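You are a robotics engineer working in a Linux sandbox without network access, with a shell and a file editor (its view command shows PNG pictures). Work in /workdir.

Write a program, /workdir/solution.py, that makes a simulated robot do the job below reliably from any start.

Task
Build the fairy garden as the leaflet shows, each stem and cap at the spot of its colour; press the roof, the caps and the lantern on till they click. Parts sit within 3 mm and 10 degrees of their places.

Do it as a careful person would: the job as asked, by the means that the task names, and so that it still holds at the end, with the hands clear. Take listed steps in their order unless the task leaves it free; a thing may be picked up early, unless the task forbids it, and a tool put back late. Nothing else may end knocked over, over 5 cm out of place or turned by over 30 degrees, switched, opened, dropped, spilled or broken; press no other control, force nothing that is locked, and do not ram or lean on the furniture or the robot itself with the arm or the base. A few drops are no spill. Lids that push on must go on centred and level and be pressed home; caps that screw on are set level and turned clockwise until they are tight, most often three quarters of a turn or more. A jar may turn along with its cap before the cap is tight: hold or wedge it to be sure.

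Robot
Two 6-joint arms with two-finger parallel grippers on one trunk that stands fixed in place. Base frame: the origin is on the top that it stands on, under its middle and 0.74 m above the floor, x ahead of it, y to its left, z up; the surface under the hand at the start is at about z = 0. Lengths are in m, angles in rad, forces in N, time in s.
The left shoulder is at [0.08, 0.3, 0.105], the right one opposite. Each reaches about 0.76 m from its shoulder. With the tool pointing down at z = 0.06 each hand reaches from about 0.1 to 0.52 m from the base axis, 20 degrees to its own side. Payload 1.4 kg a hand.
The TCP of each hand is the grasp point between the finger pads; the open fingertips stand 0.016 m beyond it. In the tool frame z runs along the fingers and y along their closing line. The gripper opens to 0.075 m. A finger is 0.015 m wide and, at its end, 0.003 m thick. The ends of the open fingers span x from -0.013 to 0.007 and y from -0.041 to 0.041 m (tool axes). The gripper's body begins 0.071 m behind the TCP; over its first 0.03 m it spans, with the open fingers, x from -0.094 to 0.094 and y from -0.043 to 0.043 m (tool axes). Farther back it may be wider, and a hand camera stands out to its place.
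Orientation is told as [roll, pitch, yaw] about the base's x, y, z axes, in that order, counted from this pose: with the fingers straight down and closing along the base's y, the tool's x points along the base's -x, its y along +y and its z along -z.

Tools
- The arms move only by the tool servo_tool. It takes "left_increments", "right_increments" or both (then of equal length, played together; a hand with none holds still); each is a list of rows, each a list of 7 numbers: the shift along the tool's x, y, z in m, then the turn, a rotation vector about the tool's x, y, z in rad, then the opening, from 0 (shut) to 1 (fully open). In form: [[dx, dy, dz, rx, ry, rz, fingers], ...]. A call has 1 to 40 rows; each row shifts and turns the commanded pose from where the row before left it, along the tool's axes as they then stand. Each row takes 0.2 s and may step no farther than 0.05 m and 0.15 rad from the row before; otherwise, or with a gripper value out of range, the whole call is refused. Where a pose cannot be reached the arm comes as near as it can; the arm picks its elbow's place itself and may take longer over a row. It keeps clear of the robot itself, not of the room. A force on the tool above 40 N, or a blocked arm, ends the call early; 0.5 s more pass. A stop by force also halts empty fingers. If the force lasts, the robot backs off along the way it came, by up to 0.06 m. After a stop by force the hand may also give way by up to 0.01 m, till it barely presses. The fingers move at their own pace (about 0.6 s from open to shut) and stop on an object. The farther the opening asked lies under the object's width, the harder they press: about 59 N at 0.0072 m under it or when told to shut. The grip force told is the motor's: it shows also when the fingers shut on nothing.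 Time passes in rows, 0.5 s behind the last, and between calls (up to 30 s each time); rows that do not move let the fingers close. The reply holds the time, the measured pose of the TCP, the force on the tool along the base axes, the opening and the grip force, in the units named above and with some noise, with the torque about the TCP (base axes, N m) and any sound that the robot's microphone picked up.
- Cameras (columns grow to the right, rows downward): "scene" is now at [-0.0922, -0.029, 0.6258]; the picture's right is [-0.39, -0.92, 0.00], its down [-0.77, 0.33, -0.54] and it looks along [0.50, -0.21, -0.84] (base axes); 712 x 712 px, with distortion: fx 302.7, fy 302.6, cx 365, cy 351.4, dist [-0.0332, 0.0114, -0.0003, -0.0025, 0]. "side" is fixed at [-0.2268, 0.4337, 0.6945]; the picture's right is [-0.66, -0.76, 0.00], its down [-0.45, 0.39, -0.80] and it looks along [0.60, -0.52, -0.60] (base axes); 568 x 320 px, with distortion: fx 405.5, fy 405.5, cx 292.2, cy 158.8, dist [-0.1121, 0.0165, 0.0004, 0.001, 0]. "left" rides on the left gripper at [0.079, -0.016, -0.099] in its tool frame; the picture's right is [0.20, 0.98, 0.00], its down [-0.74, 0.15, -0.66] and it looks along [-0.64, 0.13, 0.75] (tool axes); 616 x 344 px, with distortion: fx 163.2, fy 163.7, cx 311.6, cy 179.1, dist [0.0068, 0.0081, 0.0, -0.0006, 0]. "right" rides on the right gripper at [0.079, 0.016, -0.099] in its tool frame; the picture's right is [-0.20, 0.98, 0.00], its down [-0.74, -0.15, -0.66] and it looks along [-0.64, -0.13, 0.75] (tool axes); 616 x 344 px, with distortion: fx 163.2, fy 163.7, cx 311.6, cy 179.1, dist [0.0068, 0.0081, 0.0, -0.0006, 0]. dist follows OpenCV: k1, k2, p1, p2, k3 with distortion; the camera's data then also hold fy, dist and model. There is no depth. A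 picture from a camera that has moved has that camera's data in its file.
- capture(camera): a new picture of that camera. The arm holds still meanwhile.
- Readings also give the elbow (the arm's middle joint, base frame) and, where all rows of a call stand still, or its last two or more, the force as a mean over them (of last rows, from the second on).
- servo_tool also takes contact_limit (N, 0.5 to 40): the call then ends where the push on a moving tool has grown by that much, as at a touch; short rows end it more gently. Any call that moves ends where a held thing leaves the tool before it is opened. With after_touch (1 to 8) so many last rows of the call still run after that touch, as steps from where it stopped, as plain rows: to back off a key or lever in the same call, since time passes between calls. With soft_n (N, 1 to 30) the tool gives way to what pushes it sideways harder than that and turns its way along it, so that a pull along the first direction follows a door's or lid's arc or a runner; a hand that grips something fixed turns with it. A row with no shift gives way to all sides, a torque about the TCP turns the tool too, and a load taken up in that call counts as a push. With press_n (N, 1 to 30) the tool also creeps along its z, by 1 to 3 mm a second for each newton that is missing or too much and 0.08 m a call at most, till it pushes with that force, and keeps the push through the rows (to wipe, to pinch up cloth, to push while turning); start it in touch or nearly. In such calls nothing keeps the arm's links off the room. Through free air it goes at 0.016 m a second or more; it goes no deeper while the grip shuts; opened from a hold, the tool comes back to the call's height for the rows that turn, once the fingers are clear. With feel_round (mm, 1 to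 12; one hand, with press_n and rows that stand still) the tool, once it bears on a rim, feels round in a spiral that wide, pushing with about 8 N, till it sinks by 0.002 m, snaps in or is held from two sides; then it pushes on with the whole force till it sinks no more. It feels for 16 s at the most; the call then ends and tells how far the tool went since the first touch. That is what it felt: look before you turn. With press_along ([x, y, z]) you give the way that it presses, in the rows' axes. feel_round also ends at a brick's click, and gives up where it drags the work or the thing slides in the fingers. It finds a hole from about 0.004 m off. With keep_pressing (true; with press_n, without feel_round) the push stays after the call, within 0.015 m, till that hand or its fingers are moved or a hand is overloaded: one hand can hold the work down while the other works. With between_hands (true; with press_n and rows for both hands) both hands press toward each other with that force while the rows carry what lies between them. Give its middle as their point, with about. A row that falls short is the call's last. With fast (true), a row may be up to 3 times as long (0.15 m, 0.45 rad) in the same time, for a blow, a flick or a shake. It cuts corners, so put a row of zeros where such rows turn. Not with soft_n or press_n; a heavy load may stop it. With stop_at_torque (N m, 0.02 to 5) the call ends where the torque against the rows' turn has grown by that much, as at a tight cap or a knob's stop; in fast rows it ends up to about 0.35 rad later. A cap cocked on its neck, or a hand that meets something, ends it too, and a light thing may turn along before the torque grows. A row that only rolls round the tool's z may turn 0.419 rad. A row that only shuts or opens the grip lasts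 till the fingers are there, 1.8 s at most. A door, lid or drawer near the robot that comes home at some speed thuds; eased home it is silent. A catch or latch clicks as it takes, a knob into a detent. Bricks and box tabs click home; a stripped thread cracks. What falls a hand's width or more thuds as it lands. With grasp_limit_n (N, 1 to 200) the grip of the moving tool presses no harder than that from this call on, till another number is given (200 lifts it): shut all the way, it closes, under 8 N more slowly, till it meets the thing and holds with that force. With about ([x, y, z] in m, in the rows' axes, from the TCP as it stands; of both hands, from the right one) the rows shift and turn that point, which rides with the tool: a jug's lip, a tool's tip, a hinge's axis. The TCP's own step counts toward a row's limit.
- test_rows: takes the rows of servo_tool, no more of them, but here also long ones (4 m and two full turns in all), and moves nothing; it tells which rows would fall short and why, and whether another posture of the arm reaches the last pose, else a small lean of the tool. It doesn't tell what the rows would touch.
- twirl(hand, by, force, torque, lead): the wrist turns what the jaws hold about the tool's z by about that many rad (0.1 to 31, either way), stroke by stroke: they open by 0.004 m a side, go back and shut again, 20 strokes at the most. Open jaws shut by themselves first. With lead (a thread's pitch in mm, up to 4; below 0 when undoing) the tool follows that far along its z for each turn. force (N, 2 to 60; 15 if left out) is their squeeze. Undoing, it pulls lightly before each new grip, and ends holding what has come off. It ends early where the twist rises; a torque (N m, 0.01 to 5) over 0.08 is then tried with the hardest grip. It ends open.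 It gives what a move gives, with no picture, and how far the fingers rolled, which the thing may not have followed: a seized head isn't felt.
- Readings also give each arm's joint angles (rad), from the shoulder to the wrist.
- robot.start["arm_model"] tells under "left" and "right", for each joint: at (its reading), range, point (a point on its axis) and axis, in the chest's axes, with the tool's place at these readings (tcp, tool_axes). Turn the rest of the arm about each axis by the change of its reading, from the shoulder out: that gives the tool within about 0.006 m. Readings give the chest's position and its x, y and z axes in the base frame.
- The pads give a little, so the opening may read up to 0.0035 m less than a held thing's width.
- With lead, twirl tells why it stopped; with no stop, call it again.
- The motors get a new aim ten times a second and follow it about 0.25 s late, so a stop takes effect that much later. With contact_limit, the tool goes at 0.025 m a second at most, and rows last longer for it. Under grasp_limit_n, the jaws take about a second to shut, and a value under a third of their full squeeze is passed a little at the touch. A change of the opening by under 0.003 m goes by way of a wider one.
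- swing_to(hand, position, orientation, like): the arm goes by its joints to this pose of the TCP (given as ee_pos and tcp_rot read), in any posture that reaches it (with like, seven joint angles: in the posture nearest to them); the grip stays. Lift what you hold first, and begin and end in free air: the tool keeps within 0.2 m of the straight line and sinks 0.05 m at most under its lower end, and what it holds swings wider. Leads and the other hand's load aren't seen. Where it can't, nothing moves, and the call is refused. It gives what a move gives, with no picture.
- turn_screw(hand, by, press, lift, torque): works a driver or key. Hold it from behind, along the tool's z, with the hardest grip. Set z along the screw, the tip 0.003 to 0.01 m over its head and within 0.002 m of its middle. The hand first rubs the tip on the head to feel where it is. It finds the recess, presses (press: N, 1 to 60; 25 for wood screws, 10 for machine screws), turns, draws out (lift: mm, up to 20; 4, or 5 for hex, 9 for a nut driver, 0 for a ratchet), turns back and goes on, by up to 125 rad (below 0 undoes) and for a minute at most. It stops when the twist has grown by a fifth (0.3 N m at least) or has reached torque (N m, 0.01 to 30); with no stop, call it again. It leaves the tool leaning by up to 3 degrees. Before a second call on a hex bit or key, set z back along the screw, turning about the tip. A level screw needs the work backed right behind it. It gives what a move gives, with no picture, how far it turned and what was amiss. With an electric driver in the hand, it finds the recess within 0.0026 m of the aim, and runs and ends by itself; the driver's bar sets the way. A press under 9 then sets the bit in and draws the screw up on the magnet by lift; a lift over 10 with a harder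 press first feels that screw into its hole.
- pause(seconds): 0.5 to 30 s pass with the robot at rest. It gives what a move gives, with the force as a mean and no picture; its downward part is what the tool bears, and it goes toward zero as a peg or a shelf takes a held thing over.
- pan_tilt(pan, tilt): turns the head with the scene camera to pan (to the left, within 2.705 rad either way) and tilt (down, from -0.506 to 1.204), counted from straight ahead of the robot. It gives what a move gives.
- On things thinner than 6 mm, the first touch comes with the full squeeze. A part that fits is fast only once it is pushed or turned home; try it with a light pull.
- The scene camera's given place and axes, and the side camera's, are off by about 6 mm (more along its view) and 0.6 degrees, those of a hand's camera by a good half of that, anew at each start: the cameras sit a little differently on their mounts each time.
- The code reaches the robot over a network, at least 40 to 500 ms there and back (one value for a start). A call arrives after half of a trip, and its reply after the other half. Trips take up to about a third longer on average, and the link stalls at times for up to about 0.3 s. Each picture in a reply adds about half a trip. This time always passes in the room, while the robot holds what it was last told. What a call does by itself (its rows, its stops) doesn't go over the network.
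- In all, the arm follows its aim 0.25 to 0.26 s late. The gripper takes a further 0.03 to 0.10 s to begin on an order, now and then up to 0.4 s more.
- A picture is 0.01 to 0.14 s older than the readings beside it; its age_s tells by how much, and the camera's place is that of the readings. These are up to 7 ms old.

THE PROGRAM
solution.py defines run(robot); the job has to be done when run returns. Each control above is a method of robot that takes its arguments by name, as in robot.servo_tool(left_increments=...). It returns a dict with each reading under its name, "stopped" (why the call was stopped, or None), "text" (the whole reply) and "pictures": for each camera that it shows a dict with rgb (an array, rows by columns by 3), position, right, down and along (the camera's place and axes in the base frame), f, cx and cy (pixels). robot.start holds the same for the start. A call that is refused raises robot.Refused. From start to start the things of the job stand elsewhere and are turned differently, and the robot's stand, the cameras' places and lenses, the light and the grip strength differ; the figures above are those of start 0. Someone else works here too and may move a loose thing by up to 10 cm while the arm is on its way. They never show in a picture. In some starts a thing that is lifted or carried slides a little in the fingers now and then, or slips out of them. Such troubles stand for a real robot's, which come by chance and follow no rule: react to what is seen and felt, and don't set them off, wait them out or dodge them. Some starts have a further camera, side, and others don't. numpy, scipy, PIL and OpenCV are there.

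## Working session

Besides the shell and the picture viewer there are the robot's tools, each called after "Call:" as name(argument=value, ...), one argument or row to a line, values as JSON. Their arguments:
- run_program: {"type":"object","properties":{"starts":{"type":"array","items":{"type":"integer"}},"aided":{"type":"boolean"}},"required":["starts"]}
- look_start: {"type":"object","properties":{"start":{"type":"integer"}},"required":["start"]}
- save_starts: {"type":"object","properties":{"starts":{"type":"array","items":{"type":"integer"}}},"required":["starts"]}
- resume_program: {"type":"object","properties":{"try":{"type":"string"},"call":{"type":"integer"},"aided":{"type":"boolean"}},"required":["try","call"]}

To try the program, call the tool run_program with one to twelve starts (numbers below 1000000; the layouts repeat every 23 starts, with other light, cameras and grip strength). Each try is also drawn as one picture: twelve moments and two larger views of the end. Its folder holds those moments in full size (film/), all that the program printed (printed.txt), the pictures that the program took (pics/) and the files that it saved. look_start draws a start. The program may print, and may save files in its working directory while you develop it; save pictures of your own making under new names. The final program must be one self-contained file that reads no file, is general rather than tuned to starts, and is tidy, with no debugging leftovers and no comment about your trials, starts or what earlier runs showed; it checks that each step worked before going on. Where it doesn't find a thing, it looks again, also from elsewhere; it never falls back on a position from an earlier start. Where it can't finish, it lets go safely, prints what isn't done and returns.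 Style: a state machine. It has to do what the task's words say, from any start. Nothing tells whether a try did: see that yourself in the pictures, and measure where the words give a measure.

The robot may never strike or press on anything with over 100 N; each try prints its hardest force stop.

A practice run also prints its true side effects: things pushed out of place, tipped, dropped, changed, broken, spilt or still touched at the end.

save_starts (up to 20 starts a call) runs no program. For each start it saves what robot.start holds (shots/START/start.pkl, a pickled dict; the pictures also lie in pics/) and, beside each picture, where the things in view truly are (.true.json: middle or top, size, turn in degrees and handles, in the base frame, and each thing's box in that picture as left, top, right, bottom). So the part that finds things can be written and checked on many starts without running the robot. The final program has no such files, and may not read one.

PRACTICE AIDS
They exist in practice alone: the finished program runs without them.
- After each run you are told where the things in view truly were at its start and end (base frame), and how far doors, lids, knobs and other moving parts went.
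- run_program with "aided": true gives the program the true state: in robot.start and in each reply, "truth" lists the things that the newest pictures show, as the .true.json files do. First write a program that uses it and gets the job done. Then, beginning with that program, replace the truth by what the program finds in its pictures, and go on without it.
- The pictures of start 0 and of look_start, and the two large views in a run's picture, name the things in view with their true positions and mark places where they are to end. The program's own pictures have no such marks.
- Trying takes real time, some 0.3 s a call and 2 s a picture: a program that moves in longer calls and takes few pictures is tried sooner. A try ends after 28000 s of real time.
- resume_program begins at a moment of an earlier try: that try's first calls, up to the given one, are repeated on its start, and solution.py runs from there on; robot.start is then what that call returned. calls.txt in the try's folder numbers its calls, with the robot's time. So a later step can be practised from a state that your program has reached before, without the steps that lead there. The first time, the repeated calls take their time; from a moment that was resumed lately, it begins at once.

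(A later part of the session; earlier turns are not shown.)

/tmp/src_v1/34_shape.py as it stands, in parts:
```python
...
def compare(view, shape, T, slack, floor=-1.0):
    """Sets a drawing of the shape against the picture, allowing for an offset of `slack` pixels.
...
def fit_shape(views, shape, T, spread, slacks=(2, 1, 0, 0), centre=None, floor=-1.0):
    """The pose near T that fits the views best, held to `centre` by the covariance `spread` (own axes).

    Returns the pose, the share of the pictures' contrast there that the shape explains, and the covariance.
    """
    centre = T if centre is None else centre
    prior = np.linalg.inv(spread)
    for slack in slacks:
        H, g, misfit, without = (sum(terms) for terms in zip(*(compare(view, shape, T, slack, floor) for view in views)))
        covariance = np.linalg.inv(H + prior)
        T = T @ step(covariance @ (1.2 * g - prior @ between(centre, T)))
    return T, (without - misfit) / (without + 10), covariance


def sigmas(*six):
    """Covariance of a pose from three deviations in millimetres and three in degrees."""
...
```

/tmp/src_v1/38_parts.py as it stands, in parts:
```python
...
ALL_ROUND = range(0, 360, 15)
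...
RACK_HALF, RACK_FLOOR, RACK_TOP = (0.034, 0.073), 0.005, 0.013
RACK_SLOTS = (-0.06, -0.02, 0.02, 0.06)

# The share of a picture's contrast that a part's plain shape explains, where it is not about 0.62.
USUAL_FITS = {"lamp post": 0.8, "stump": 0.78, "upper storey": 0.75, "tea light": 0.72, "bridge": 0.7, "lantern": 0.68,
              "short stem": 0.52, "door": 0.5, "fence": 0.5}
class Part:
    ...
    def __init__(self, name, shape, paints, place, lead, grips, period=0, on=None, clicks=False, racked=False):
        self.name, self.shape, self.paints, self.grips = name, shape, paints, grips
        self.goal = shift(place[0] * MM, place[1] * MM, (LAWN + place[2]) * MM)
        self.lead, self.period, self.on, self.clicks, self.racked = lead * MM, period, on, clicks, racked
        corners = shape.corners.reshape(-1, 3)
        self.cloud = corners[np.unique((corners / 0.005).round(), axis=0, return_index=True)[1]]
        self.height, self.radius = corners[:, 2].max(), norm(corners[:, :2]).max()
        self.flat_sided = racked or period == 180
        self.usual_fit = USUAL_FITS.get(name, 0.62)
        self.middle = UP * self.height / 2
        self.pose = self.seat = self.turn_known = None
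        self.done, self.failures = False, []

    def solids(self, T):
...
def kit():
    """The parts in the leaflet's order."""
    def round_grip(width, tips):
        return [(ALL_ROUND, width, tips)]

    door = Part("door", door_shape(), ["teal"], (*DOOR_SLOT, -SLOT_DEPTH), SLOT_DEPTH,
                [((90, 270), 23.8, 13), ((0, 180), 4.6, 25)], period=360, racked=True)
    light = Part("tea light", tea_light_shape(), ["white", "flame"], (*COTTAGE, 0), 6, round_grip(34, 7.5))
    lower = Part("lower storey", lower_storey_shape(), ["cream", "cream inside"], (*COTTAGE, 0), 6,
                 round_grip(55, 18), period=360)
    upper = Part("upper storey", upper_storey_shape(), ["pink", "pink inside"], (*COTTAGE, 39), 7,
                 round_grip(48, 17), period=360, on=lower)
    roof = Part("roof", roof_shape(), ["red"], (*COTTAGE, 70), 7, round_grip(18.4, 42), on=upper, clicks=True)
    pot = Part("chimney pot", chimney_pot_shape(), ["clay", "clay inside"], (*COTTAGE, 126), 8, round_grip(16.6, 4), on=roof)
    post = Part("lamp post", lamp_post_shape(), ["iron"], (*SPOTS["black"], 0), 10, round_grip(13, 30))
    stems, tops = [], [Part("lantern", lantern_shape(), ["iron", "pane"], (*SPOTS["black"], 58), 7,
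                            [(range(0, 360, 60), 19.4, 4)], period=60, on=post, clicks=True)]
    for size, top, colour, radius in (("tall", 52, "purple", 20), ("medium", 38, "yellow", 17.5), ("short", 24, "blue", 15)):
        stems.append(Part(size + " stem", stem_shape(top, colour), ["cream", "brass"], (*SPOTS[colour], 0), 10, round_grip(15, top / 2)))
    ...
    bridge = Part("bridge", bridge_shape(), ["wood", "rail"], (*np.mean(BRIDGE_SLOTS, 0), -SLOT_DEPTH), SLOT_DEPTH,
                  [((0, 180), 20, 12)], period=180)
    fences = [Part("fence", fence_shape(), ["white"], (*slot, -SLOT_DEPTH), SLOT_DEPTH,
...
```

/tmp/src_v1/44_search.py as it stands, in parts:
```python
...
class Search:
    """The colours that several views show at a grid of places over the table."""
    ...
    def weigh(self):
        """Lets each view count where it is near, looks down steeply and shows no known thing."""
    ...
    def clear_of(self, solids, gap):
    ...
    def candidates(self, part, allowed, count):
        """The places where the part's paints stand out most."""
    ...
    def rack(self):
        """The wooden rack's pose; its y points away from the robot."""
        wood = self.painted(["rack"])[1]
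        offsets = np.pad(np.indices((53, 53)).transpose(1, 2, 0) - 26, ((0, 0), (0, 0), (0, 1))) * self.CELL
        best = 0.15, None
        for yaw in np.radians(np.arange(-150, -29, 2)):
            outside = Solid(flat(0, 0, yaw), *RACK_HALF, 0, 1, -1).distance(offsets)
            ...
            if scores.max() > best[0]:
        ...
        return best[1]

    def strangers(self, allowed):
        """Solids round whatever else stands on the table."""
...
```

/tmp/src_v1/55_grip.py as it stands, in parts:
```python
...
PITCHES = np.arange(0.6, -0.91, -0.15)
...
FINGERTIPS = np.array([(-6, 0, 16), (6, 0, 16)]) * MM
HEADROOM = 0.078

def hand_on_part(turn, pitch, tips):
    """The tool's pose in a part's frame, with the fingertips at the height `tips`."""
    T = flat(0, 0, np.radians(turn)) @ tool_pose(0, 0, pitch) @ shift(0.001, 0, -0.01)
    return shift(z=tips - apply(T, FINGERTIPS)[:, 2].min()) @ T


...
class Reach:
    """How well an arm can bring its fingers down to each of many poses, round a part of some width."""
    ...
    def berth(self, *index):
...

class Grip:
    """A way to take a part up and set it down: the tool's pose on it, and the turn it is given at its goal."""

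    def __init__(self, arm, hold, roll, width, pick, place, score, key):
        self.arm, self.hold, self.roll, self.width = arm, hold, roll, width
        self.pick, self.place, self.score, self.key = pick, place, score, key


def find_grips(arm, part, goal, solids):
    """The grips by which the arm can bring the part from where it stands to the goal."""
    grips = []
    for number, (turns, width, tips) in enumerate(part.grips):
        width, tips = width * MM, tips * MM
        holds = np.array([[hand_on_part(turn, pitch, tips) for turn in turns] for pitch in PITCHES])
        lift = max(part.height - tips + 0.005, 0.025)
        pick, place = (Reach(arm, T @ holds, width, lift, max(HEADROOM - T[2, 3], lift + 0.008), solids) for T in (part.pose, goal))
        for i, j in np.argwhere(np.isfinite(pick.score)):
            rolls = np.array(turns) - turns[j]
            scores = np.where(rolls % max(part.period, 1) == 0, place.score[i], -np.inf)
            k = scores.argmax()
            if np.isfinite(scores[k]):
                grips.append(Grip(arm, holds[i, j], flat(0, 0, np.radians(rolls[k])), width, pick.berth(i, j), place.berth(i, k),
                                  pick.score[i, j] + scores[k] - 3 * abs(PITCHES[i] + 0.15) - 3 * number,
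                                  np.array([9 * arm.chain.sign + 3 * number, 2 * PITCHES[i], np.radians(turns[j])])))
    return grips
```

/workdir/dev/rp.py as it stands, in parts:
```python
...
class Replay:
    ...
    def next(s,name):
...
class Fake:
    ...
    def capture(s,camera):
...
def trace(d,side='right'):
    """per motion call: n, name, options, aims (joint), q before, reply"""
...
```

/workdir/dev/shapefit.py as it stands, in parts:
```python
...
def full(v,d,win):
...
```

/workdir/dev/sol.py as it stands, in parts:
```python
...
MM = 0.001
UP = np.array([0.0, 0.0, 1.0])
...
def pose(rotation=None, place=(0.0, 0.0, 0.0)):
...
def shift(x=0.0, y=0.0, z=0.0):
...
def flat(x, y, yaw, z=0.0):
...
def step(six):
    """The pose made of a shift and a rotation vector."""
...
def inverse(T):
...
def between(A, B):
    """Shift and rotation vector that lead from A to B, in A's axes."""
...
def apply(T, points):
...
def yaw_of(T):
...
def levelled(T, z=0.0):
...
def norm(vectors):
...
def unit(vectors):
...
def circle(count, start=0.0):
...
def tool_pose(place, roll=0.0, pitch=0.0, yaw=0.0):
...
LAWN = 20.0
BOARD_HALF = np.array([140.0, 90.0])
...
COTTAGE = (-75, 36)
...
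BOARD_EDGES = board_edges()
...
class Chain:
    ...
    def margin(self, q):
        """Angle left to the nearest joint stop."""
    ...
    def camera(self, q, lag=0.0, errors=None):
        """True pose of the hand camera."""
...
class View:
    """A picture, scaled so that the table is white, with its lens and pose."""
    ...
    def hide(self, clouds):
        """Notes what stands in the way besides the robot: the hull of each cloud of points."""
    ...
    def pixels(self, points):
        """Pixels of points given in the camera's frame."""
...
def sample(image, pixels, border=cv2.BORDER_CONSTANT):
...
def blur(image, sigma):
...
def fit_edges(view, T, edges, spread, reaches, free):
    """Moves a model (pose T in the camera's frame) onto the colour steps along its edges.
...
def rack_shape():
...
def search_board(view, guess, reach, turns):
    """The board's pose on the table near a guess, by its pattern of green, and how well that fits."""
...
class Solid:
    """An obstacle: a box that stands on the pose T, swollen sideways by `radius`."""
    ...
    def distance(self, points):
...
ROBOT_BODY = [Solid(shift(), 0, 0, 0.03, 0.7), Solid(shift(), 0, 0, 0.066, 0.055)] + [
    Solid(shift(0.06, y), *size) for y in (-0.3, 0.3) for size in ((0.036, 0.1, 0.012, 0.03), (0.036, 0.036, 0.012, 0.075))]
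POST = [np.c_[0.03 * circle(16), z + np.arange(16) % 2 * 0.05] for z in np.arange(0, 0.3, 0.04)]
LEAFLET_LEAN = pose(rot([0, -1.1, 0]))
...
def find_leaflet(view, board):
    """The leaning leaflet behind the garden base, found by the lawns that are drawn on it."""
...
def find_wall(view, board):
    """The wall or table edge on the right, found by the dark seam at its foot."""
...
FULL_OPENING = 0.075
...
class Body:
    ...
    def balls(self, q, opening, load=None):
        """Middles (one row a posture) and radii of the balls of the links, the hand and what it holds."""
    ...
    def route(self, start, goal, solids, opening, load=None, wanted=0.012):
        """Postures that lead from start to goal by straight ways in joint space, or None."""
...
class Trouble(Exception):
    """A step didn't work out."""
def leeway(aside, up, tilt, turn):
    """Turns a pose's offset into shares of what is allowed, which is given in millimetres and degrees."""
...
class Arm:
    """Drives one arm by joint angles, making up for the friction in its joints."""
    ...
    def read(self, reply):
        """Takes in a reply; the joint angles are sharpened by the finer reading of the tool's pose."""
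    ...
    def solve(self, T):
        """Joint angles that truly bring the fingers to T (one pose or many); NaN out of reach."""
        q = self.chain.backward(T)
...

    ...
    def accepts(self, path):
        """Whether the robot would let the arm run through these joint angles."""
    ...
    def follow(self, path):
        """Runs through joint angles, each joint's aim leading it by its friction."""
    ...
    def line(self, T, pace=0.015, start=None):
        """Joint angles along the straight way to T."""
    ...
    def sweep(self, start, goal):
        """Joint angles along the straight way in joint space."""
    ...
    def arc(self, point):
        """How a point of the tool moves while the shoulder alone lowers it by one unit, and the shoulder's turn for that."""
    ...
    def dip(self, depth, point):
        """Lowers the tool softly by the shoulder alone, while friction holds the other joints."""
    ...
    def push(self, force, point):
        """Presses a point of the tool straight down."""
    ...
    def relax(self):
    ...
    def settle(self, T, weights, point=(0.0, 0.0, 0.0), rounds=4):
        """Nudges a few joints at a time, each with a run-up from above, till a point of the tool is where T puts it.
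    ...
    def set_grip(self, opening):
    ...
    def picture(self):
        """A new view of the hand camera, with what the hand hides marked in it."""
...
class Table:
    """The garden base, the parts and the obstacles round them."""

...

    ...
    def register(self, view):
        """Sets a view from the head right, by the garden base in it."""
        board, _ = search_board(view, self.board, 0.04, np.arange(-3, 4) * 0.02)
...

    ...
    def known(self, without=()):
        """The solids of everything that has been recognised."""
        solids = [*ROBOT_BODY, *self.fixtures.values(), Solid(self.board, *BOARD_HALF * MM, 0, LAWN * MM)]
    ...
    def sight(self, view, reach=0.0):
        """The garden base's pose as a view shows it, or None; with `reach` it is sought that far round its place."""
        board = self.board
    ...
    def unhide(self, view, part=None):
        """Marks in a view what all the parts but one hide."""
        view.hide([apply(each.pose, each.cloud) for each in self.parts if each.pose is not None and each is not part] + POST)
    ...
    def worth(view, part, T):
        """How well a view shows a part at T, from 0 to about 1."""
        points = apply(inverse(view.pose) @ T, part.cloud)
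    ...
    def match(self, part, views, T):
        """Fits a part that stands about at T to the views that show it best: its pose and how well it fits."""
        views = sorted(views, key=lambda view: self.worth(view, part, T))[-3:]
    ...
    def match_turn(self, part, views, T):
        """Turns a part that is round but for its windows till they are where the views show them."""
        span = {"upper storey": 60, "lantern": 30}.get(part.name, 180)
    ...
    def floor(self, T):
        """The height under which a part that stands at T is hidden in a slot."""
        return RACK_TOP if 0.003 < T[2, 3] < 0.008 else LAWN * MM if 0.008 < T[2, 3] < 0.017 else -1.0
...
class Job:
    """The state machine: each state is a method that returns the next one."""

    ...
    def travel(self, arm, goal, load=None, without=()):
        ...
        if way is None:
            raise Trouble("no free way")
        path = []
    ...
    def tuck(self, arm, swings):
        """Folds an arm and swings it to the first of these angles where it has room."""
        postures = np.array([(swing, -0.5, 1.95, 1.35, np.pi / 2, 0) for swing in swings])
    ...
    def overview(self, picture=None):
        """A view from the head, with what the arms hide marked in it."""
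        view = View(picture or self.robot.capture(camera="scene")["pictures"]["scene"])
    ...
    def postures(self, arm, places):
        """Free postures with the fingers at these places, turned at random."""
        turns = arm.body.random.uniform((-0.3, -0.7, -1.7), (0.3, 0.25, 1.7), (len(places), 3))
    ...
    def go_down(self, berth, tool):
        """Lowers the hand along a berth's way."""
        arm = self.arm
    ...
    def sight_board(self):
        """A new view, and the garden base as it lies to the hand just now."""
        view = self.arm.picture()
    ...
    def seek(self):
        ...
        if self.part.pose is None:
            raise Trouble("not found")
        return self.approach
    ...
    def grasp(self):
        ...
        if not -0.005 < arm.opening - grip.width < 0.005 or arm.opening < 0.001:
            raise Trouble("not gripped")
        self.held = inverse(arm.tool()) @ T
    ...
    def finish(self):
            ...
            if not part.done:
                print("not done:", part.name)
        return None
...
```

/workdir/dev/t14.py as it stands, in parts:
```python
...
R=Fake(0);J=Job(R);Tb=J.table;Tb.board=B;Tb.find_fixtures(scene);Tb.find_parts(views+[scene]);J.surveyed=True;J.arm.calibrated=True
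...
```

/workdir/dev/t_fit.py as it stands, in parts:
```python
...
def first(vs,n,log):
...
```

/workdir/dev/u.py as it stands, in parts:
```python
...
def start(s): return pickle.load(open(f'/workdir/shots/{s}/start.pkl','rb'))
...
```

View /workdir/dev/a.png

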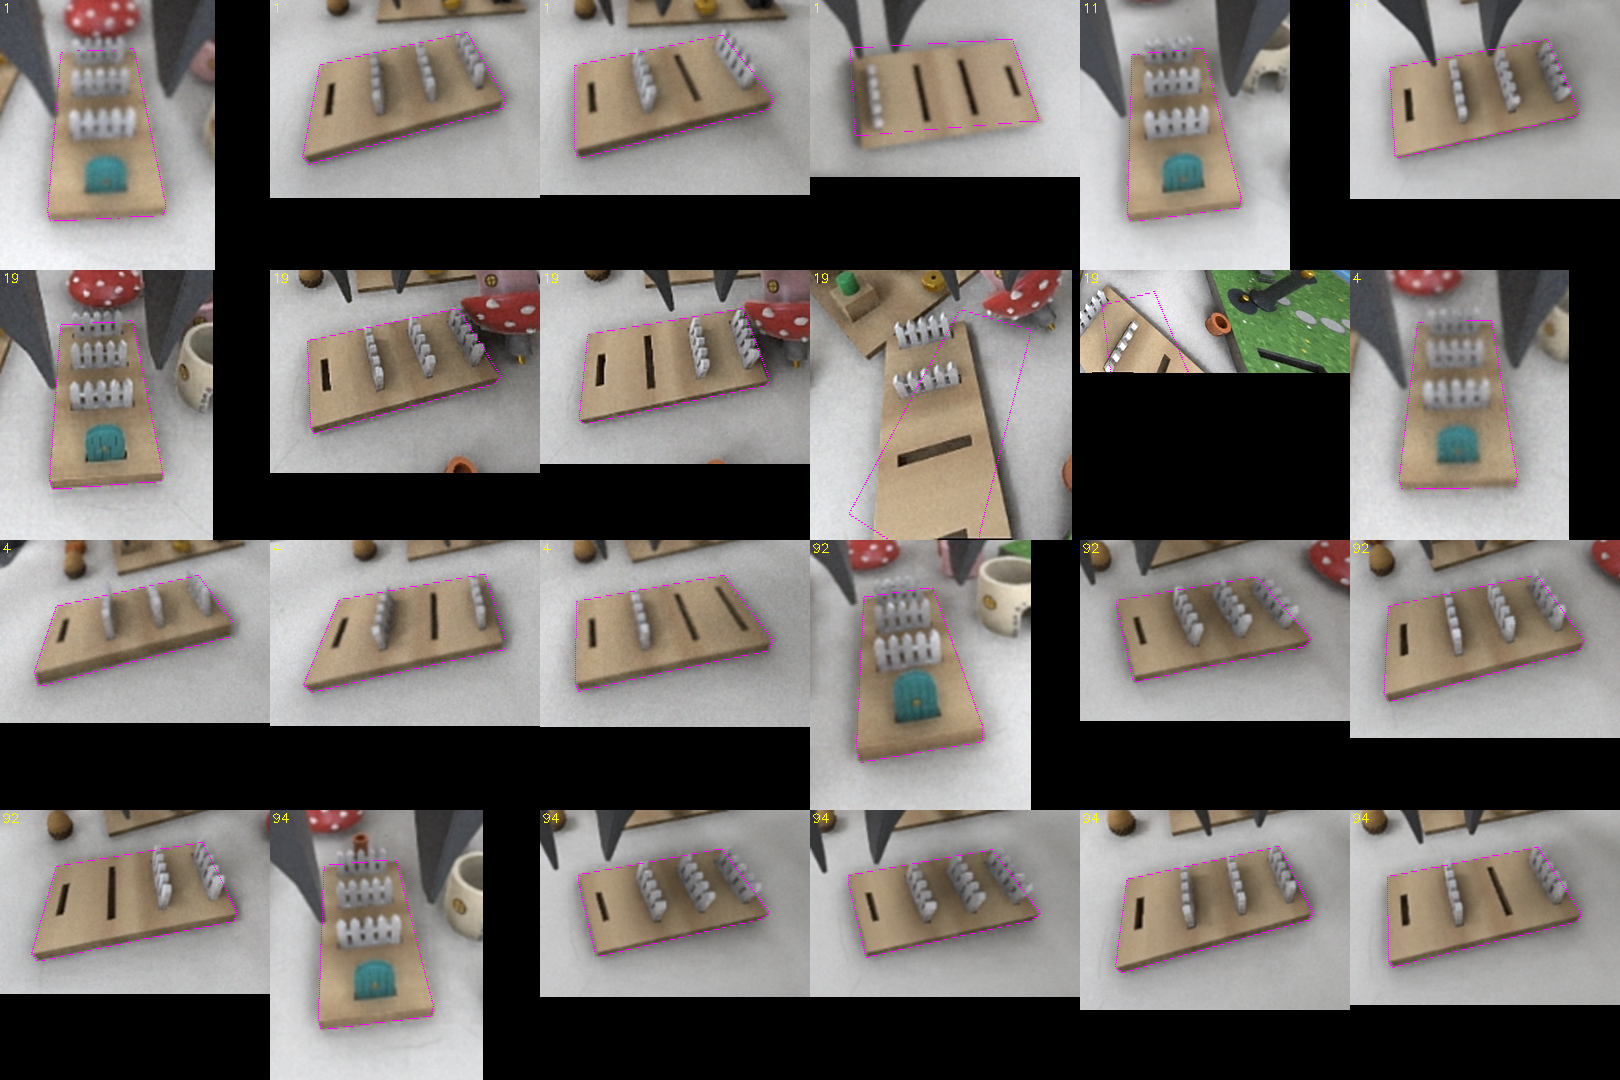

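```bash
cd /workdir; python - <<'E'
s=open('src/34_shape.py').read()
s=s.rstrip('\n')+'''


def spread_about(T, spread):
    """A covariance that is given in the axes of the pose T, as it is in the frame that T is given in."""
    A = np.kron(np.eye(2), T[:3, :3])
    A[:3, 3:] = np.cross(T[:3, 3], T[:3, :3].T).T
    return A @ spread @ A.T
'''
s=s.replace('''    Returns the pose, the share of the pictures' contrast there that the shape explains, and the covariance.
''','''    Returns the pose and the share of the pictures' contrast there that the shape explains.
''').replace('''        covariance = np.linalg.inv(H + prior)
        T = T @ step(covariance @ (1.2 * g - prior @ between(centre, T)))
    return T, (without - misfit) / (without + 10), covariance''','''        T = T @ step(np.linalg.solve(H + prior, 1.2 * g - prior @ between(centre, T)))
    return T, (without - misfit) / (without + 10)''')
open('src/34_shape.py','w').write(s)

s=open('src/38_parts.py').read()
s=s.replace('''RACK_SLOTS = (-0.06, -0.02, 0.02, 0.06)
''','''RACK_SLOTS = [shift(0, y, RACK_FLOOR) for y in (-0.06, -0.02, 0.02, 0.06)]
RACK = rack_shape()
''').replace('''        self.pose = self.seat = self.turn_known = None
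        self.done, self.failures = False, []
''','''        self.play = 0.0006 if self.flat_sided or place[:2] == COTTAGE and self.radius > 0.01 else 0.001
        self.pose = self.last_place = self.seat = None
        self.turn_known, self.failures = False, []

    def lose(self):
        if self.pose is not None:
            self.last_place = self.pose[:3, 3] * [1, 1, 0]
        self.pose = self.seat = None
''').replace('[((0, 180), 20, 12)], period=180)','[((0, 180), 20, 12), ((90, 270), 56, 3)], period=180)')
open('src/38_parts.py','w').write(s)

s=open('src/44_search.py').read()
s=s.replace('''        """The wooden rack's pose; its y points away from the robot."""
''','''        """About the wooden rack's pose, or None."""
''').replace('np.arange(-150, -29, 2)','np.arange(-180, 0, 3)')
open('src/44_search.py','w').write(s)

s=open('src/55_grip.py').read()
s=s[:s.index('class Grip:')]+'''class Grip:
    """A way to take a part up and set it down: the tool's pose on it, and the turn it is given at its goal."""

    def __init__(self, arm, hold, roll, width, pick, place, score):
        self.arm, self.hold, self.roll, self.width = arm, hold, roll, width
        self.pick, self.place, self.score = pick, place, score
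        self.pinch = pose(np.c_[np.cross(hold[:3, 1], UP), hold[:3, 1], UP], apply(hold, PAD))

    def likeness(self, other):
        return (self.arm is other.arm) * np.exp(-(norm(between(self.hold, other.hold)[3:]) / 0.5) ** 2)


def find_grips(arm, part, start, goal, solids):
    """The grips by which the arm can bring the part from one pose to another."""
    grips = []
    for number, (turns, width, tips) in enumerate(part.grips):
        width, tips = width * MM, tips * MM
        holds = np.array([[hand_on_part(turn, pitch, tips) for turn in turns] for pitch in PITCHES])
        lift = max(part.height - tips + 0.005, 0.025)
        pick, place = (Reach(arm, T @ holds, width, lift, max(HEADROOM - T[2, 3], lift + 0.008), solids) for T in (start, goal))
        for i, j in np.argwhere(np.isfinite(pick.score)):
            rolls = np.array(turns) - turns[j]
            scores = np.where(rolls % max(part.period, 1) == 0, place.score[i], -np.inf)
            k = scores.argmax()
            if np.isfinite(scores[k]):
                grips.append(Grip(arm, holds[i, j], flat(0, 0, np.radians(rolls[k])), width, pick.berth(i, j), place.berth(i, k),
                                  pick.score[i, j] + scores[k] - 3 * abs(PITCHES[i] + 0.15) - 3 * number))
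    return grips


class Mouth:
    """Where round its expected place a peg, ring or slot may be, given the touches that missed it."""

    CELL = 0.0002
    OFFSETS = (np.indices((61, 61)).transpose(1, 2, 0) - 30) * CELL

    def __init__(self, play, sight):
        """sight: the direction in which the camera looks, along which it tells least."""
        along, across = self.OFFSETS @ sight, self.OFFSETS @ (sight[::-1] * [-1, 1])
        self.odds = (1 + (along / 0.0013) ** 2 + (across / 0.0009) ** 2) ** -2.5
        self.play, self.misses = play, 0

    def best(self):
        odds = blur(self.odds, 0.7 * self.play / self.CELL)
        return self.OFFSETS.reshape(-1, 2)[odds.argmax()]

    def missed(self, offset):
        self.odds *= 1 - 0.9 * np.exp(-(norm(self.OFFSETS - offset) / (self.play + 0.0002)) ** 3)
        self.misses += 1
'''
s=s.replace('HEADROOM = 0.078','PAD = np.array([-0.001, 0, 0.01])\nHEADROOM = 0.078').replace('shift(0.001, 0, -0.01)','shift(*-PAD)')
open('src/55_grip.py','w').write(s)
E
cat > src/60_table.py <<'E'


# ---------------------------------------------------------------- what is known of the table

class Table:
    """The garden base, the parts and the obstacles round them."""

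    def __init__(self):
        self.parts = kit()
        self.board = self.rack = None
        self.fixtures, self.clutter = {}, []

    def find_board(self, view):
        """Finds the garden base in a view from the head."""
        board, score = search_board(view, flat(0.3, -0.1, -np.pi / 2), 0.4, np.radians(np.arange(-44, 45, 4)))
        if score > 0.35:
            self.move_board(board)
        return score > 0.35

    def take_as_crowded(self):
        """All round the garden base counts as taken until it has been looked at; the far left always does."""
        self.clutter = [Solid(shift(0.4), 0.4, 1, 0, 0.045)] + [
            Solid(self.board @ shift(side * 0.7), half, 0.6, 0, top) for side in (-1, 1) for half, top in ((0.55, 0.07), (0.35, 0.12))]
        self.fixtures["far left"] = Solid(shift(0.48, self.board[1, 3] + 0.67) @ LEAFLET_LEAN @ shift(0.1), 0.25, 0.3, 0, 0, -0.2)

    def find_fixtures(self, view, with_leaflet=True):
        wall, leaflet = find_wall(view, self.board), find_leaflet(view, self.board) if with_leaflet else None
        if wall is not None:
            self.fixtures["wall"] = Solid(wall @ shift(y=-0.2), 1, 0.208, 0, 1)
        if leaflet is not None:
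            self.fixtures["leaflet"] = Solid(leaflet @ LEAFLET_LEAN @ shift(0.1), 0.205, 0.215, 0, 0.006, -0.2)

    def register(self, view):
        """Sets a view from the head right, by the garden base in it."""
        self.unhide(view)
        board, _ = search_board(view, self.board, 0.04, np.arange(-3, 4) * 0.02)
        T, _, matched, _ = fit_edges(view, inverse(view.pose) @ board, BOARD_EDGES, sigmas(10, 10, 6, 0.6, 0.6, 2), (4, 3, 2, 2), view.free)
        if matched > 60:
            view.pose = self.board @ inverse(T)
        return view

    def move_board(self, board):
        self.board = levelled(board)
        for part in self.parts:
            if part.seat is not None:
                part.pose = self.board @ part.seat

    def known(self, without=()):
        """The solids of everything that has been recognised."""
        solids = [*ROBOT_BODY, *self.fixtures.values(), Solid(self.board, *BOARD_HALF * MM, 0, LAWN * MM)]
        solids += [] if self.rack is None else [Solid(self.rack, *RACK_HALF, 0, RACK_TOP)]
        return solids + [solid for part in self.parts if part.pose is not None and part not in without
                         for solid in part.solids(part.pose)]

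    def sight(self, view, reach=0.0):
        """The garden base's pose as a view shows it, or None; with `reach` it is sought that far round its place."""
        self.unhide(view)
        board = self.board
        if reach:
            board, _ = search_board(view, board, reach, np.arange(-3, 3.1) * reach)
        T, spread, matched, shown = fit_edges(view, inverse(view.pose) @ board, BOARD_EDGES,
                                              sigmas(10, 10, 10, 3, 3, 3) if reach else sigmas(3, 3, 1.5, 0.4, 0.4, 1),
                                              (8, 8, 4, 2, 2) if reach else (5, 2, 2), view.free)
        return view.pose @ T if matched > max(60, 0.6 * shown) and np.trace(spread[:3, :3]) < MM ** 2 else None

    def unhide(self, view, part=None):
        """Marks in a view what all the parts but one hide."""
        view.hide([apply(each.pose, each.cloud) for each in self.parts if each.pose is not None and each is not part] + POST)

    @staticmethod
    def worth(view, part, T):
        """How well a view shows a part at T, from 0 to about 1."""
        points = apply(inverse(view.pose) @ T, part.cloud)
        away = norm(points.mean(0))
        shown = (sample(view.depth, view.pixels(points)) > points[:, 2].clip(0.03)).mean()
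        return shown ** 2 * view.focal[0] / 800 / max(away, 0.2) * np.sqrt(view.pose[2, 3] / away)

    @staticmethod
    def floor(T):
        """The height under which a part that stands at T is hidden in a slot."""
        return RACK_TOP if 0.003 < T[2, 3] < 0.008 else LAWN * MM if 0.008 < T[2, 3] < 0.018 else -1.0

    def slot(self, T):
        """The rack's slot in which a part at T stands, or None."""
        if self.rack is None or self.floor(T) != RACK_TOP:
            return None
        slot = min((self.rack @ each for each in RACK_SLOTS), key=lambda each: norm(each[:3, 3] - T[:3, 3]))
        return slot if slot[:3, 0] @ T[:3, 0] > 0 else slot @ flat(0, 0, np.pi)

    def match(self, part, views, T):
        """Fits a part that stands about at T to the views that show it best: its pose and how well it fits."""
        views = sorted(views, key=lambda view: self.worth(view, part, T))[-3:]
        slot = self.slot(T)
        spread = sigmas(10, 10, 0.5 * (len(views) > 1), 0, 0, 12 * part.flat_sided) if slot is None else sigmas(0.3, 0.6, 0, 0, 0, 0.2)
        T = T if slot is None else slot
        for slacks in ((5, 3, 2, 1) if part.radius > 0.025 else (3, 2, 1), (1, 1, 0)):
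            fitted, quality = fit_shape(views, part.shape, T, spread, slacks, slot, self.floor(T))
            T = levelled(fitted, T[2, 3])
            if quality < 0.05:
                break
        return T, quality / part.usual_fit

    def match_turn(self, part, views, T):
        """Turns a part that is round but for its windows till they are where the views show them."""
        span = {"upper storey": 60, "lantern": 30}.get(part.name, 180)
        middle = yaw_of(T) if part.turn_known else -np.pi / 2
        poses = [flat(*T[:2, 3], middle + turn, T[2, 3]) for turn in np.radians(np.arange(-span, span, 6))]
        costs = [sum(np.subtract(*compare(view, part.shape, each, 0)[2:]) for view in views) for each in poses]
        part.turn_known = True
        return fit_shape(views, part.shape, poses[np.argmin(costs)], sigmas(1, 1, 0, 0, 0, 5), (1, 0, 0))[0]

    def match_rack(self, views):
        """Fits the rack to the views; what stands in it goes along, or is lost with it."""
        for slacks in ((5, 5, 3, 2), (2, 1, 1, 0)):
            for view in views:
                self.unhide(view)
            T, quality = fit_shape(views, RACK, self.rack, sigmas(5, 5, 0, 0, 0, 3), slacks)
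            racked = [part for part in self.parts if part.pose is not None and self.slot(part.pose) is not None]
            for part in racked:
                part.pose = T @ inverse(self.rack) @ part.pose
            self.rack = T
        LOG("rack", quality=quality, T=T)  #dev
        if quality < 0.15:
            self.rack = None
            for part in racked:
                part.lose()

    def review(self, view, wanted):
        """Brings a loose part and those round it up to date; those that have gone from their places are lost."""
        place = wanted.pose[:3, 3]
        if self.slot(wanted.pose) is not None:
            self.match_rack([view])
        for part in self.parts:
            if part.pose is not None and part.seat is None and norm(part.pose[:3, 3] - place) < 0.13:
                self.unhide(view, part)
                if self.worth(view, part, part.pose) > (0.15 if part is wanted else 0.4):
                    T, quality = self.match(part, [view], part.pose)
                    if quality < 0.55:
                        T, quality = max([(T, quality)] + [self.match(part, [view], shift(*side) @ part.pose) for side in 0.007 * circle(6)],
                                         key=lambda each: each[1])
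                    LOG("review", name=part.name, quality=quality, old=part.pose, T=T, worth=self.worth(view, part, part.pose))  #dev
                    if quality > 0.55:
                        part.pose = T
                    elif quality < 0.3:
                        part.lose()

    def find_parts(self, views, reach=None):
        """Seeks the parts whose places aren't known, the surest first; with `reach`, only that far from their last places."""
        for view in views:
            self.unhide(view)
        search = Search(views, self.board)
        if self.rack is None:
            self.rack = search.rack()
            if self.rack is not None:
                self.match_rack(sorted(views, key=lambda view: self.worth(view, self.parts[0], self.rack))[-3:])
        trays = [solid for solid in search.strangers(search.clear_of(self.known(), 0.016)) if solid.half[:2].min() > 0.06]
        self.found = []  #dev
        for least, count in ((0.8, 3), (0.65, 6), (0.5, 10)):
            for view in views:
                self.unhide(view)
            search.weigh()
            allowed, found = search.clear_of(self.known() + trays[:len(trays) * (least > 0.5)], 0.006), []
            for part in {part.name: part for part in self.parts if part.pose is None}.values():
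                near = reach is None or part.last_place is not None and norm(search.places - part.last_place) < reach
                yaws = np.radians([-90, -60, -120, 0] if part.flat_sided else [-90])
                sides = np.r_[[(0, 0)], 0.006 * circle(4)][:1 if least > 0.7 or part.flat_sided else 5]
                guesses = [flat(*place[:2] + side, yaw) for place in search.candidates(part, allowed & near, count)
                           for yaw in yaws for side in sides]
                if part.racked and self.rack is not None:
                    guesses = [self.rack @ slot for slot in RACK_SLOTS] + guesses * (part.last_place is not None)
                matches = [self.match(part, views, T) for T in guesses]
                found += [(quality, part.name, T) for T, quality in matches]
            self.found += found  #dev
            for quality, name, T in sorted(found, key=lambda each: -each[0]):
                part = next((part for part in self.parts if part.name == name and part.pose is None), None)
                taken = [norm(other.pose[:3, 3] - T[:3, 3]) < 0.02 for other in self.parts if other.pose is not None]
                if part and quality > least and not any(taken):
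                    part.pose = T
                    self.clutter = [solid for solid in self.clutter if solid.distance(T[:3, 3] + 0.005 * UP) > 0.005]
                    LOG("found", name=name, quality=quality, T=T)  #dev
        if reach is None:
            self.clutter = search.strangers(search.clear_of(self.known(), 0.016) & search.clear_of(ROBOT_BODY, 0.05))

    def free_spots(self, part):
        """Places on the table with room round them, the roomiest first."""
        x, y = np.mgrid[0.14:0.5:0.02, -0.34:0.35:0.02].reshape(2, -1)
        places, spots = np.c_[x, y + self.board[1, 3], 0.005 + 0 * x], []
        room = np.min([solid.distance(places) for solid in self.known([part]) + self.clutter], 0) - part.radius
        ease = np.where(room > 0.015, np.minimum(room, 0.05) - 0.2 * abs(x - 0.33), -np.inf)
        while np.isfinite(ease.max()):
            spots.append(places[ease.argmax(), :2])
            ease[norm(places[:, :2] - spots[-1]) < 0.07] = -np.inf
        return spots
E
cat > src/70_job.py <<'E'


# ---------------------------------------------------------------- the job

HOVER = 0.0035
MOST_MISSES = 14
MOST_FAILURES = 4


class Job:
    """The state machine: each state is a method that returns the next one."""

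    def __init__(self, robot):
        self.robot = robot
        self.table = Table()
        self.arms = [Arm(robot, "right"), Arm(robot, "left")]
        self.arm = self.arms[0]
        self.views, self.scene, self.surveyed = [], None, False
        self.part = self.grip = self.spot = self.held = self.mouth = None

    # ------------------------------------------------------------ moving

    def solids(self, arm, without=()):
        other, = (each for each in self.arms if each is not arm)
        middles, radii = other.body.balls(other.q, other.opening)
        return self.table.known(without) + self.table.clutter + [
            Solid(shift(*middle), 0, 0, radius, radius, -radius) for middle, radius in zip(middles[0], radii + 0.015) if radius > 0.033]

    def travel(self, arm, goal):
        """Takes the arm, with what it holds, to a posture, high over all that stands about."""
        load, without = None, []
        if self.held is not None:
            points = apply(self.held, self.part.cloud)
            points = points[np.unique((points / 0.012).round(), axis=0, return_index=True)[1]]
            load, without = np.c_[points, np.full(len(points), 0.004)], [self.part]
        solids = self.solids(arm, without) + [Solid(shift(), 2, 2, 0, HEADROOM - 0.012)]
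        way = None
        if arm.chain.margin(goal) > 0.025:
            way = arm.body.route(arm.q, goal, solids, max(arm.opening, arm.grip), load, 0.014 if arm.calibrated else 0.025)
        if way is None:
            raise Trouble("no free way")
        path = []
        for a, b in zip([arm.q] + way, way):
            path += path[-1:] + arm.sweep(a, b)
        arm.follow(path)

    def tuck(self, arm, swings=np.arange(-1.1, 0.5, 0.1)):
        """Folds an arm and swings it to the first of these angles where it has room."""
        postures = np.array([(swing, -0.5, 1.95, 1.35, np.pi / 2, 0) for swing in swings])
        self.travel(arm, postures[arm.body.room(postures, self.solids(arm), FULL_OPENING, enough=0.03).round(3).argmax()])

    def go_down(self, berth, tool, above=0.0):
        """Lowers the hand along a berth's way."""
        arm = self.arm
        low, middle, _ = berth.way(tool)
        arm.follow(arm.line(middle))
        arm.settle(middle, leeway(np.clip(berth.room / MM / 2, 1, 3), 5, 2, 2), rounds=2)
        arm.follow(arm.line(shift(z=above) @ low, 0.006))

    def go_up(self, berth):
        arm = self.arm
        low, middle, high = berth.way(arm.tool(arm.q))
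        clear = shift(z=0.009) @ low
        arm.follow(arm.line(clear, 0.004) + arm.line(middle, 0.008, clear) + arm.line(high, 0.015, middle))

    # ------------------------------------------------------------ looking

    def overview(self, picture=None):
        """A view from the head, with what the arms hide marked in it."""
        view = View(picture or self.robot.capture(camera="scene")["pictures"]["scene"])
        for arm in self.arms:
            middles, radii = arm.body.balls(arm.q, arm.opening)
            middles, radii = np.r_[middles[0], arm.chain.points[:2]], np.r_[radii, 0.05, 0.055]
            for middle, radius in zip(apply(inverse(view.pose), middles), radii + 0.01):
                cv2.circle(view.bare, np.int32(view.pixels(middle)), int(view.focal[0] * radius / max(middle[2], 0.1)), 0.1, -1)
        view.hide([])
        return view

    def postures(self, arm, places):
        """Free postures with the fingers at these places, turned at random."""
        turns = arm.body.random.uniform((-0.3, -0.7, -1.7), (0.3, 0.25, 1.7), (len(places), 3))
        swings = np.arctan2(places[:, 1] - arm.chain.foot[1], places[:, 0] - arm.chain.foot[0])
        q = arm.solve(np.array([flat(*place[:2], swing, place[2]) @ tool_pose(0, roll, pitch) @ flat(0, 0, spin)
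                                for place, swing, (roll, pitch, spin) in zip(places, swings, turns)]))
        q = q[arm.chain.margin(q) > 0.06]
        return q[arm.body.room(q, self.solids(arm), FULL_OPENING) > 0.025]

    def best_views(self, cells, count):
        """Postures from which the hand camera sees these places well."""
        arm = self.arm
        places = arm.body.random.choice(cells, 1200) + arm.body.random.uniform((-0.15, -0.15, 0.1), (0.1, 0.15, 0.2), (1200, 3))
        q = self.postures(arm, places)
        points = carry(inverse(arm.chain.camera(q)), cells)
        values = sample(arm.lens.free, arm.lens.pixels(points)) * np.clip((0.45 - norm(points)) / 0.2, 0, 1)
        eyes, need, chosen = arm.chain.camera(q)[:, :3, 3], np.ones(len(cells)), []
        for _ in range(count):
            chosen.append((values @ need).argmax())
            need *= 1 - 0.7 * values[chosen[-1]]
            values *= np.minimum(norm(eyes - eyes[chosen[-1]]) / 0.1, 1)[:, None]
        return sorted(q[chosen], key=lambda posture: posture[0])

    def look(self, posture, learn=False):
        """Takes a picture from a posture; with `learn`, it improves the arm's calibration."""
        arm, table = self.arm, self.table
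        arm.grip = FULL_OPENING
        self.travel(arm, posture)
        view = arm.picture()
        board = table.sight(view, 0.04) if learn else None
        if board is not None:
            seen = inverse(board) @ view.pose
            arm.sightings.append((view.q, view.lag, seen, 0))
            arm.chain.calibrate(arm.sightings, table.board)
            arm.hand = inverse(arm.chain.mount @ step(arm.chain.errors[21:]))
            board = levelled(arm.chain.camera(view.q, view.lag) @ inverse(seen))
            if self.surveyed:
                arm.chain.frame = table.board @ inverse(board) @ arm.chain.frame
            else:
                table.board = board
            view.pose = arm.chain.camera(view.q, view.lag)
        return view

    def look_round(self, learn=False):
        """Views of the whole table round the garden base."""
        board = self.table.board
        x, y = np.mgrid[0.08:0.6:0.03, -0.38:0.39:0.03].reshape(2, -1)
        cells = np.c_[x, y + board[1, 3], 0 * x]
        cells = cells[(abs(apply(inverse(board), cells)[:, :2]) > BOARD_HALF * MM).any(1)]
        return [self.look(posture, learn) for posture in self.best_views(cells, 7)]

    def sight_board(self):
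        """A new view, and the garden base as it lies to the hand just now."""
        table, view = self.table, self.arm.picture()
        if self.held is not None:
            self.part.pose = view.pose @ self.arm.hand @ self.held
        board = table.sight(view)
        if board is None:
            board = table.sight(view, 0.12)
            if board is not None:
                table.move_board(board)
                board = table.sight(view)
        LOG("sight", board=board, old=table.board)  #dev
        if board is None:
            raise Trouble("the garden base is out of sight")
        table.move_board(board)
        return view, board

    def measure(self, view, spread):
        """Fits the held part to a view; its pose in the fingers is thought to be off by `spread`."""
        part, tool = self.part, view.pose @ self.arm.hand
        self.table.unhide(view, part)
        part.pose, quality = fit_shape([view], part.shape, tool @ self.held, spread_about(self.grip.pinch, spread),
                                       (2, 1, 1, 0, 0, 0), floor=self.table.floor(tool @ self.held))
        LOG("measure", name=part.name, quality=quality / part.usual_fit, old=tool @ self.held, T=part.pose, tool=tool, pinch=self.grip.pinch)  #dev
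        self.held = inverse(tool) @ part.pose
        return quality / part.usual_fit

    def in_hand(self):
        """How unsure a part's pose in the fingers is: the pads square it and set it in their middle."""
        return sigmas(1.5, 0.3, 0, 0.2, 0.1, 2 if self.part.period == 360 and not self.part.flat_sided else 0.05)

    # ------------------------------------------------------------ planning

    def best_grip(self, start, goal):
        part, best = self.part, None
        for arm in self.arms:
            solids = self.solids(arm, [part]) if arm is self.arm else self.table.known([part]) + self.table.clutter
            for grip in find_grips(arm, part, start, goal, solids):
                grip.score -= 4 * (not arm.calibrated) + (arm is not self.arm) + 6 * sum(grip.likeness(old) for old in part.failures if old)
                if best is None or grip.score > best.score:
                    best = grip
        return best

    def stopover(self, goal):
        """A free spot from which the part can be brought to its goal, and a grip that takes it there."""
        part = self.part
        for place in self.table.free_spots(part)[:6]:
            for turn in np.radians([0, 45, -45, 90] if part.period > 60 else [0]):
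                spot = flat(*place, yaw_of(goal) + turn)
                grip = self.best_grip(part.pose, spot)
                if grip and self.best_grip(spot @ grip.roll, goal):
                    return spot, grip
        raise Trouble("no way to grip it")

    def goal(self, board):
        """The pose to which the part is being brought."""
        return (board @ self.part.goal if self.spot is None else self.spot) @ self.grip.roll

    # ------------------------------------------------------------ states

    def find_room(self):
        table, view = self.table, self.overview(self.robot.start["pictures"]["scene"])
        for pan in (-0.5, 0.0, -1.0, 0.6):
            if table.find_board(view):
                break
            self.robot.pan_tilt(pan=pan, tilt=1.0)
            view = self.overview()
        if table.board is None:
            return self.report
        table.take_as_crowded()
        table.find_fixtures(view, with_leaflet=False)
        self.tuck(self.arms[1], [-1.0])
        self.tuck(self.arm)
        self.scene = self.overview()
        table.find_board(self.scene)
        table.find_fixtures(self.scene)
        return self.calibrate

    def calibrate(self):
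        arm = self.arm
        q = self.postures(arm, apply(self.table.board, arm.body.random.uniform((-0.12, -0.06, 0.095), (0.12, 0.08, 0.17), (900, 3))))
        if self.surveyed:
            q = self.postures(arm, apply(self.table.board, arm.body.random.uniform((-0.22, -0.12, 0.095), (0.22, 0.1, 0.2), (3000, 3))))
        cameras = inverse(arm.chain.camera(q)) @ self.table.board
        points = carry(cameras, BOARD_EDGES[0][::9])
        shown = (sample(arm.lens.free, arm.lens.pixels(points)) * (norm(points) < 0.35)).mean(1)
        chosen, q = [q[shown.argmax()]], q[shown >= max(np.median(shown), 0.6 * shown.max())]
        for _ in range(6):
            chosen.append(q[norm((q[:, None] - chosen) * [1, 1, 1, 1, 1, 0.5]).min(1).argmax()])
        self.views = [self.look(posture, learn=True) for posture in chosen[:1] + sorted(chosen[1:], key=lambda each: each[5])]
        arm.calibrated = True
        return self.choose if self.surveyed else self.survey

    def survey(self):
        arm, table = self.arm, self.table
        table.find_fixtures(table.register(self.scene))
        self.views += self.look_round(learn=True)
        for view in self.views:
            view.pose = arm.chain.camera(view.q, view.lag)
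        overviews = [table.register(view) for view in (self.scene, self.overview())]
        table.find_fixtures(overviews[0])
        table.find_fixtures(overviews[1], with_leaflet=False)
        table.find_parts(self.views + overviews)
        self.views, self.scene, self.surveyed = [], None, True
        return self.choose

    def choose(self):
        waiting = [part for part in self.table.parts if part.seat is None and len(part.failures) < MOST_FAILURES
                   and (part.on is None or part.on.seat is not None)]
        if not waiting:
            return self.finish
        self.part, self.grip = waiting[0], None
        return self.seek if self.part.pose is None else self.plan

    def seek(self):
        part, table = self.part, self.table
        if part.last_place is not None:
            cells = part.last_place + np.pad(np.r_[0.04 * circle(6), 0.1 * circle(12)], ((0, 0), (0, 1)))
            views = [self.look(posture) for posture in self.best_views(cells, 3)]
            table.find_parts(views + [table.register(self.overview())], 0.15)
        if part.pose is None:
            views = self.look_round()
            self.tuck(self.arm)
            table.find_parts(views + [table.register(self.overview())])
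        if part.pose is None:
            raise Trouble("not found")
        return self.plan

    def plan(self):
        goal = self.table.board @ self.part.goal
        self.spot, self.grip = None, self.best_grip(self.part.pose, goal)
        if self.grip is None:
            self.spot, self.grip = self.stopover(goal)
        LOG("grip", name=self.part.name, score=self.grip.score, hold=self.grip.hold, side=self.grip.arm.side, spot=self.spot, rooms=(self.grip.pick.room, self.grip.place.room))  #dev
        if self.grip.arm is not self.arm:
            self.tuck(self.arm)
            self.arm = self.grip.arm
        return self.approach if self.arm.calibrated else self.calibrate

    def approach(self):
        part, table, grip, arm = self.part, self.table, self.grip, self.arm
        arm.grip = grip.pick.opening
        self.travel(arm, arm.solve(grip.pick.way(part.pose @ grip.hold)[2]))
        before, view = part.pose, arm.picture()
        table.review(view, part)
        if any(each.pose is None and each.last_place is not None and not each.failures for each in table.parts) or part.pose is None:
            part.last_place = before[:3, 3] * [1, 1, 0]
            if part.pose is None:
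                return self.seek
        if part.period and not part.flat_sided:
            table.unhide(view, part)
            part.pose = table.match_turn(part, [view], part.pose)
        LOG("above", name=part.name, T=part.pose, old=before)  #dev
        change = between(before, part.pose)
        if norm(change[:3]) > 0.008 or abs(change[5]) > 0.15:
            return self.plan
        pick, place = (arm.solve(berth.way(T @ grip.hold)) for berth, T in ((grip.pick, part.pose), (grip.place, self.goal(table.board))))
        if np.isnan(pick + place).any() or not arm.accepts([*pick[::-1], pick[2], place[2], *place[::-1]]):
            raise Trouble("out of reach")
        return self.grasp

    def grasp(self):
        part, grip, arm = self.part, self.grip, self.arm
        tool = part.pose @ grip.hold
        self.go_down(grip.pick, tool, 0.001)
        arm.settle(tool, leeway(1.2, 1, 0.7, 1.2), PAD)
        arm.set_grip(0)
        LOG("grasp", name=part.name, old=tool, tool=arm.tool(), opening=arm.opening)  #dev
        if not -0.006 < arm.opening - grip.width < 0.004 or arm.opening < 0.001:
            raise Trouble("not gripped")
        view = arm.picture()
        tool, pinch = view.pose @ arm.hand, part.pose @ grip.pinch
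        squared = between(pinch, tool @ inverse(grip.hold) @ grip.pinch) * [0, 1, 0, 0.5, 0, part.flat_sided or part.period == 60]
        self.held = inverse(tool) @ pinch @ step(squared) @ inverse(grip.pinch)
        self.measure(view, self.in_hand())
        self.go_up(grip.pick)
        return self.carry

    def carry(self):
        part, grip, arm = self.part, self.grip, self.arm
        self.travel(arm, arm.solve(grip.place.way(self.goal(self.table.board) @ inverse(self.held))[2]))
        if self.spot is not None:
            return self.set_down
        before = self.table.board
        view, board = self.sight_board()
        if norm(between(before, board)[:3]) > 0.012:
            return self.carry
        self.measure(view, self.in_hand())
        self.mouth = Mouth(part.play, unit((inverse(board) @ part.pose @ grip.pinch)[:2, 0]))
        arm.clicked = False
        self.go_down(grip.place, self.goal(board) @ inverse(self.held), part.lead + HOVER + 0.001)
        return self.align

    def hover(self, board, rounds):
        """Holds the part so that the shoulder will lower it onto the likeliest place of its peg, ring or slot."""
        part, arm, foot = self.part, self.arm, self.held[:3, 3]
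        way = arm.arc(foot)[0]
        slant = np.eye(6)
        slant[:2, 2] = way[:2]
        weights = leeway(0.55 * part.play / MM, 1.5, 1, 0.5 if part.flat_sided else 2) @ slant
        goal = shift(*part.lead * UP - HOVER * way) @ self.goal(board @ shift(*self.mouth.best()))
        return arm.settle(goal @ inverse(self.held), weights, foot, rounds)

    def offset(self):
        """Where the held part is from its goal, in the garden base's axes."""
        return (inverse(self.board @ self.part.goal) @ self.arm.tool() @ self.held)[:3, 3]

    def align(self):
        self.hover(self.table.board if self.mouth.misses == 0 else self.board, 2)
        view, self.board = self.sight_board()
        if self.mouth.misses == 0:
            self.measure(view, self.in_hand() / 100)
        left = self.hover(self.board, 4)
        LOG("align", left=left)  #dev
        return self.probe

    def probe(self):
        part, arm, foot = self.part, self.arm, self.held[:3, 3]
        way, turn = arm.arc(foot)
        landing = self.offset() + (self.offset()[2] - part.lead) * way @ self.board[:3, :3]
        depth = np.clip(7 / (arm.STIFFNESS @ turn ** 2), 0.004, 0.0065)
        for _ in range(2):
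            arm.dip(max(self.offset()[2] - part.lead, 0) + depth, foot)
            sunk = part.lead - self.offset()[2]
            LOG("probe", name=part.name, sunk=sunk, n=self.mouth.misses, landing=landing, at=self.offset(), force=arm.force, aim=self.mouth.best(), part=inverse(self.board) @ arm.tool() @ self.held, pinch=self.grip.pinch)  #dev
            if sunk > 0.0042 or arm.clicked:
                return self.press
            if sunk < 0.0015:
                break
        self.mouth.missed(landing[:2])
        return self.back_off

    def back_off(self):
        arm = self.arm
        lift = self.part.lead + HOVER + 0.001 - self.offset()[2]
        arm.follow(arm.line(shift(z=lift) @ arm.tool(arm.q), 0.004) if lift > 0.007 else [arm.q - lift * arm.arc(self.held[:3, 3])[1]])
        if self.mouth.misses >= MOST_MISSES:
            raise Trouble("it doesn't go in")
        return self.align

    def press(self):
        part, arm = self.part, self.arm
        if self.offset()[2] > 0.0015 and not arm.clicked:
            arm.follow(arm.line(shift(z=-self.offset()[2]) @ arm.tool(arm.q), 0.003))
        for force in (7, 12, 18, 25) if part.clicks else (5, 10):
            if arm.clicked or not part.clicks and self.offset()[2] < 0.0005:
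                break
            arm.push(force, self.held[:3, 3])
            LOG("press", name=part.name, asked=force, force=arm.force, at=self.offset(), clicked=arm.clicked)  #dev
        arm.relax()
        if not arm.clicked:
            view, self.board = self.sight_board()
            self.measure(view, self.in_hand())
            LOG("seated", at=self.offset())  #dev
            if part.clicks or norm(self.offset()[:2]) > 0.004 or self.offset()[2] > 0.003:
                self.mouth.missed(self.offset()[:2])
                return self.back_off
        return self.release

    def set_down(self):
        arm, tool = self.arm, self.goal(self.table.board) @ inverse(self.held)
        self.go_down(self.grip.place, tool, HOVER)
        arm.settle(shift(z=HOVER) @ tool, leeway(4, 2, 1, 4), self.held[:3, 3])
        arm.dip(arm.tool()[2, 3] - tool[2, 3] + 0.002, self.held[:3, 3])
        return self.release

    def release(self):
        part, table, arm = self.part, self.table, self.arm
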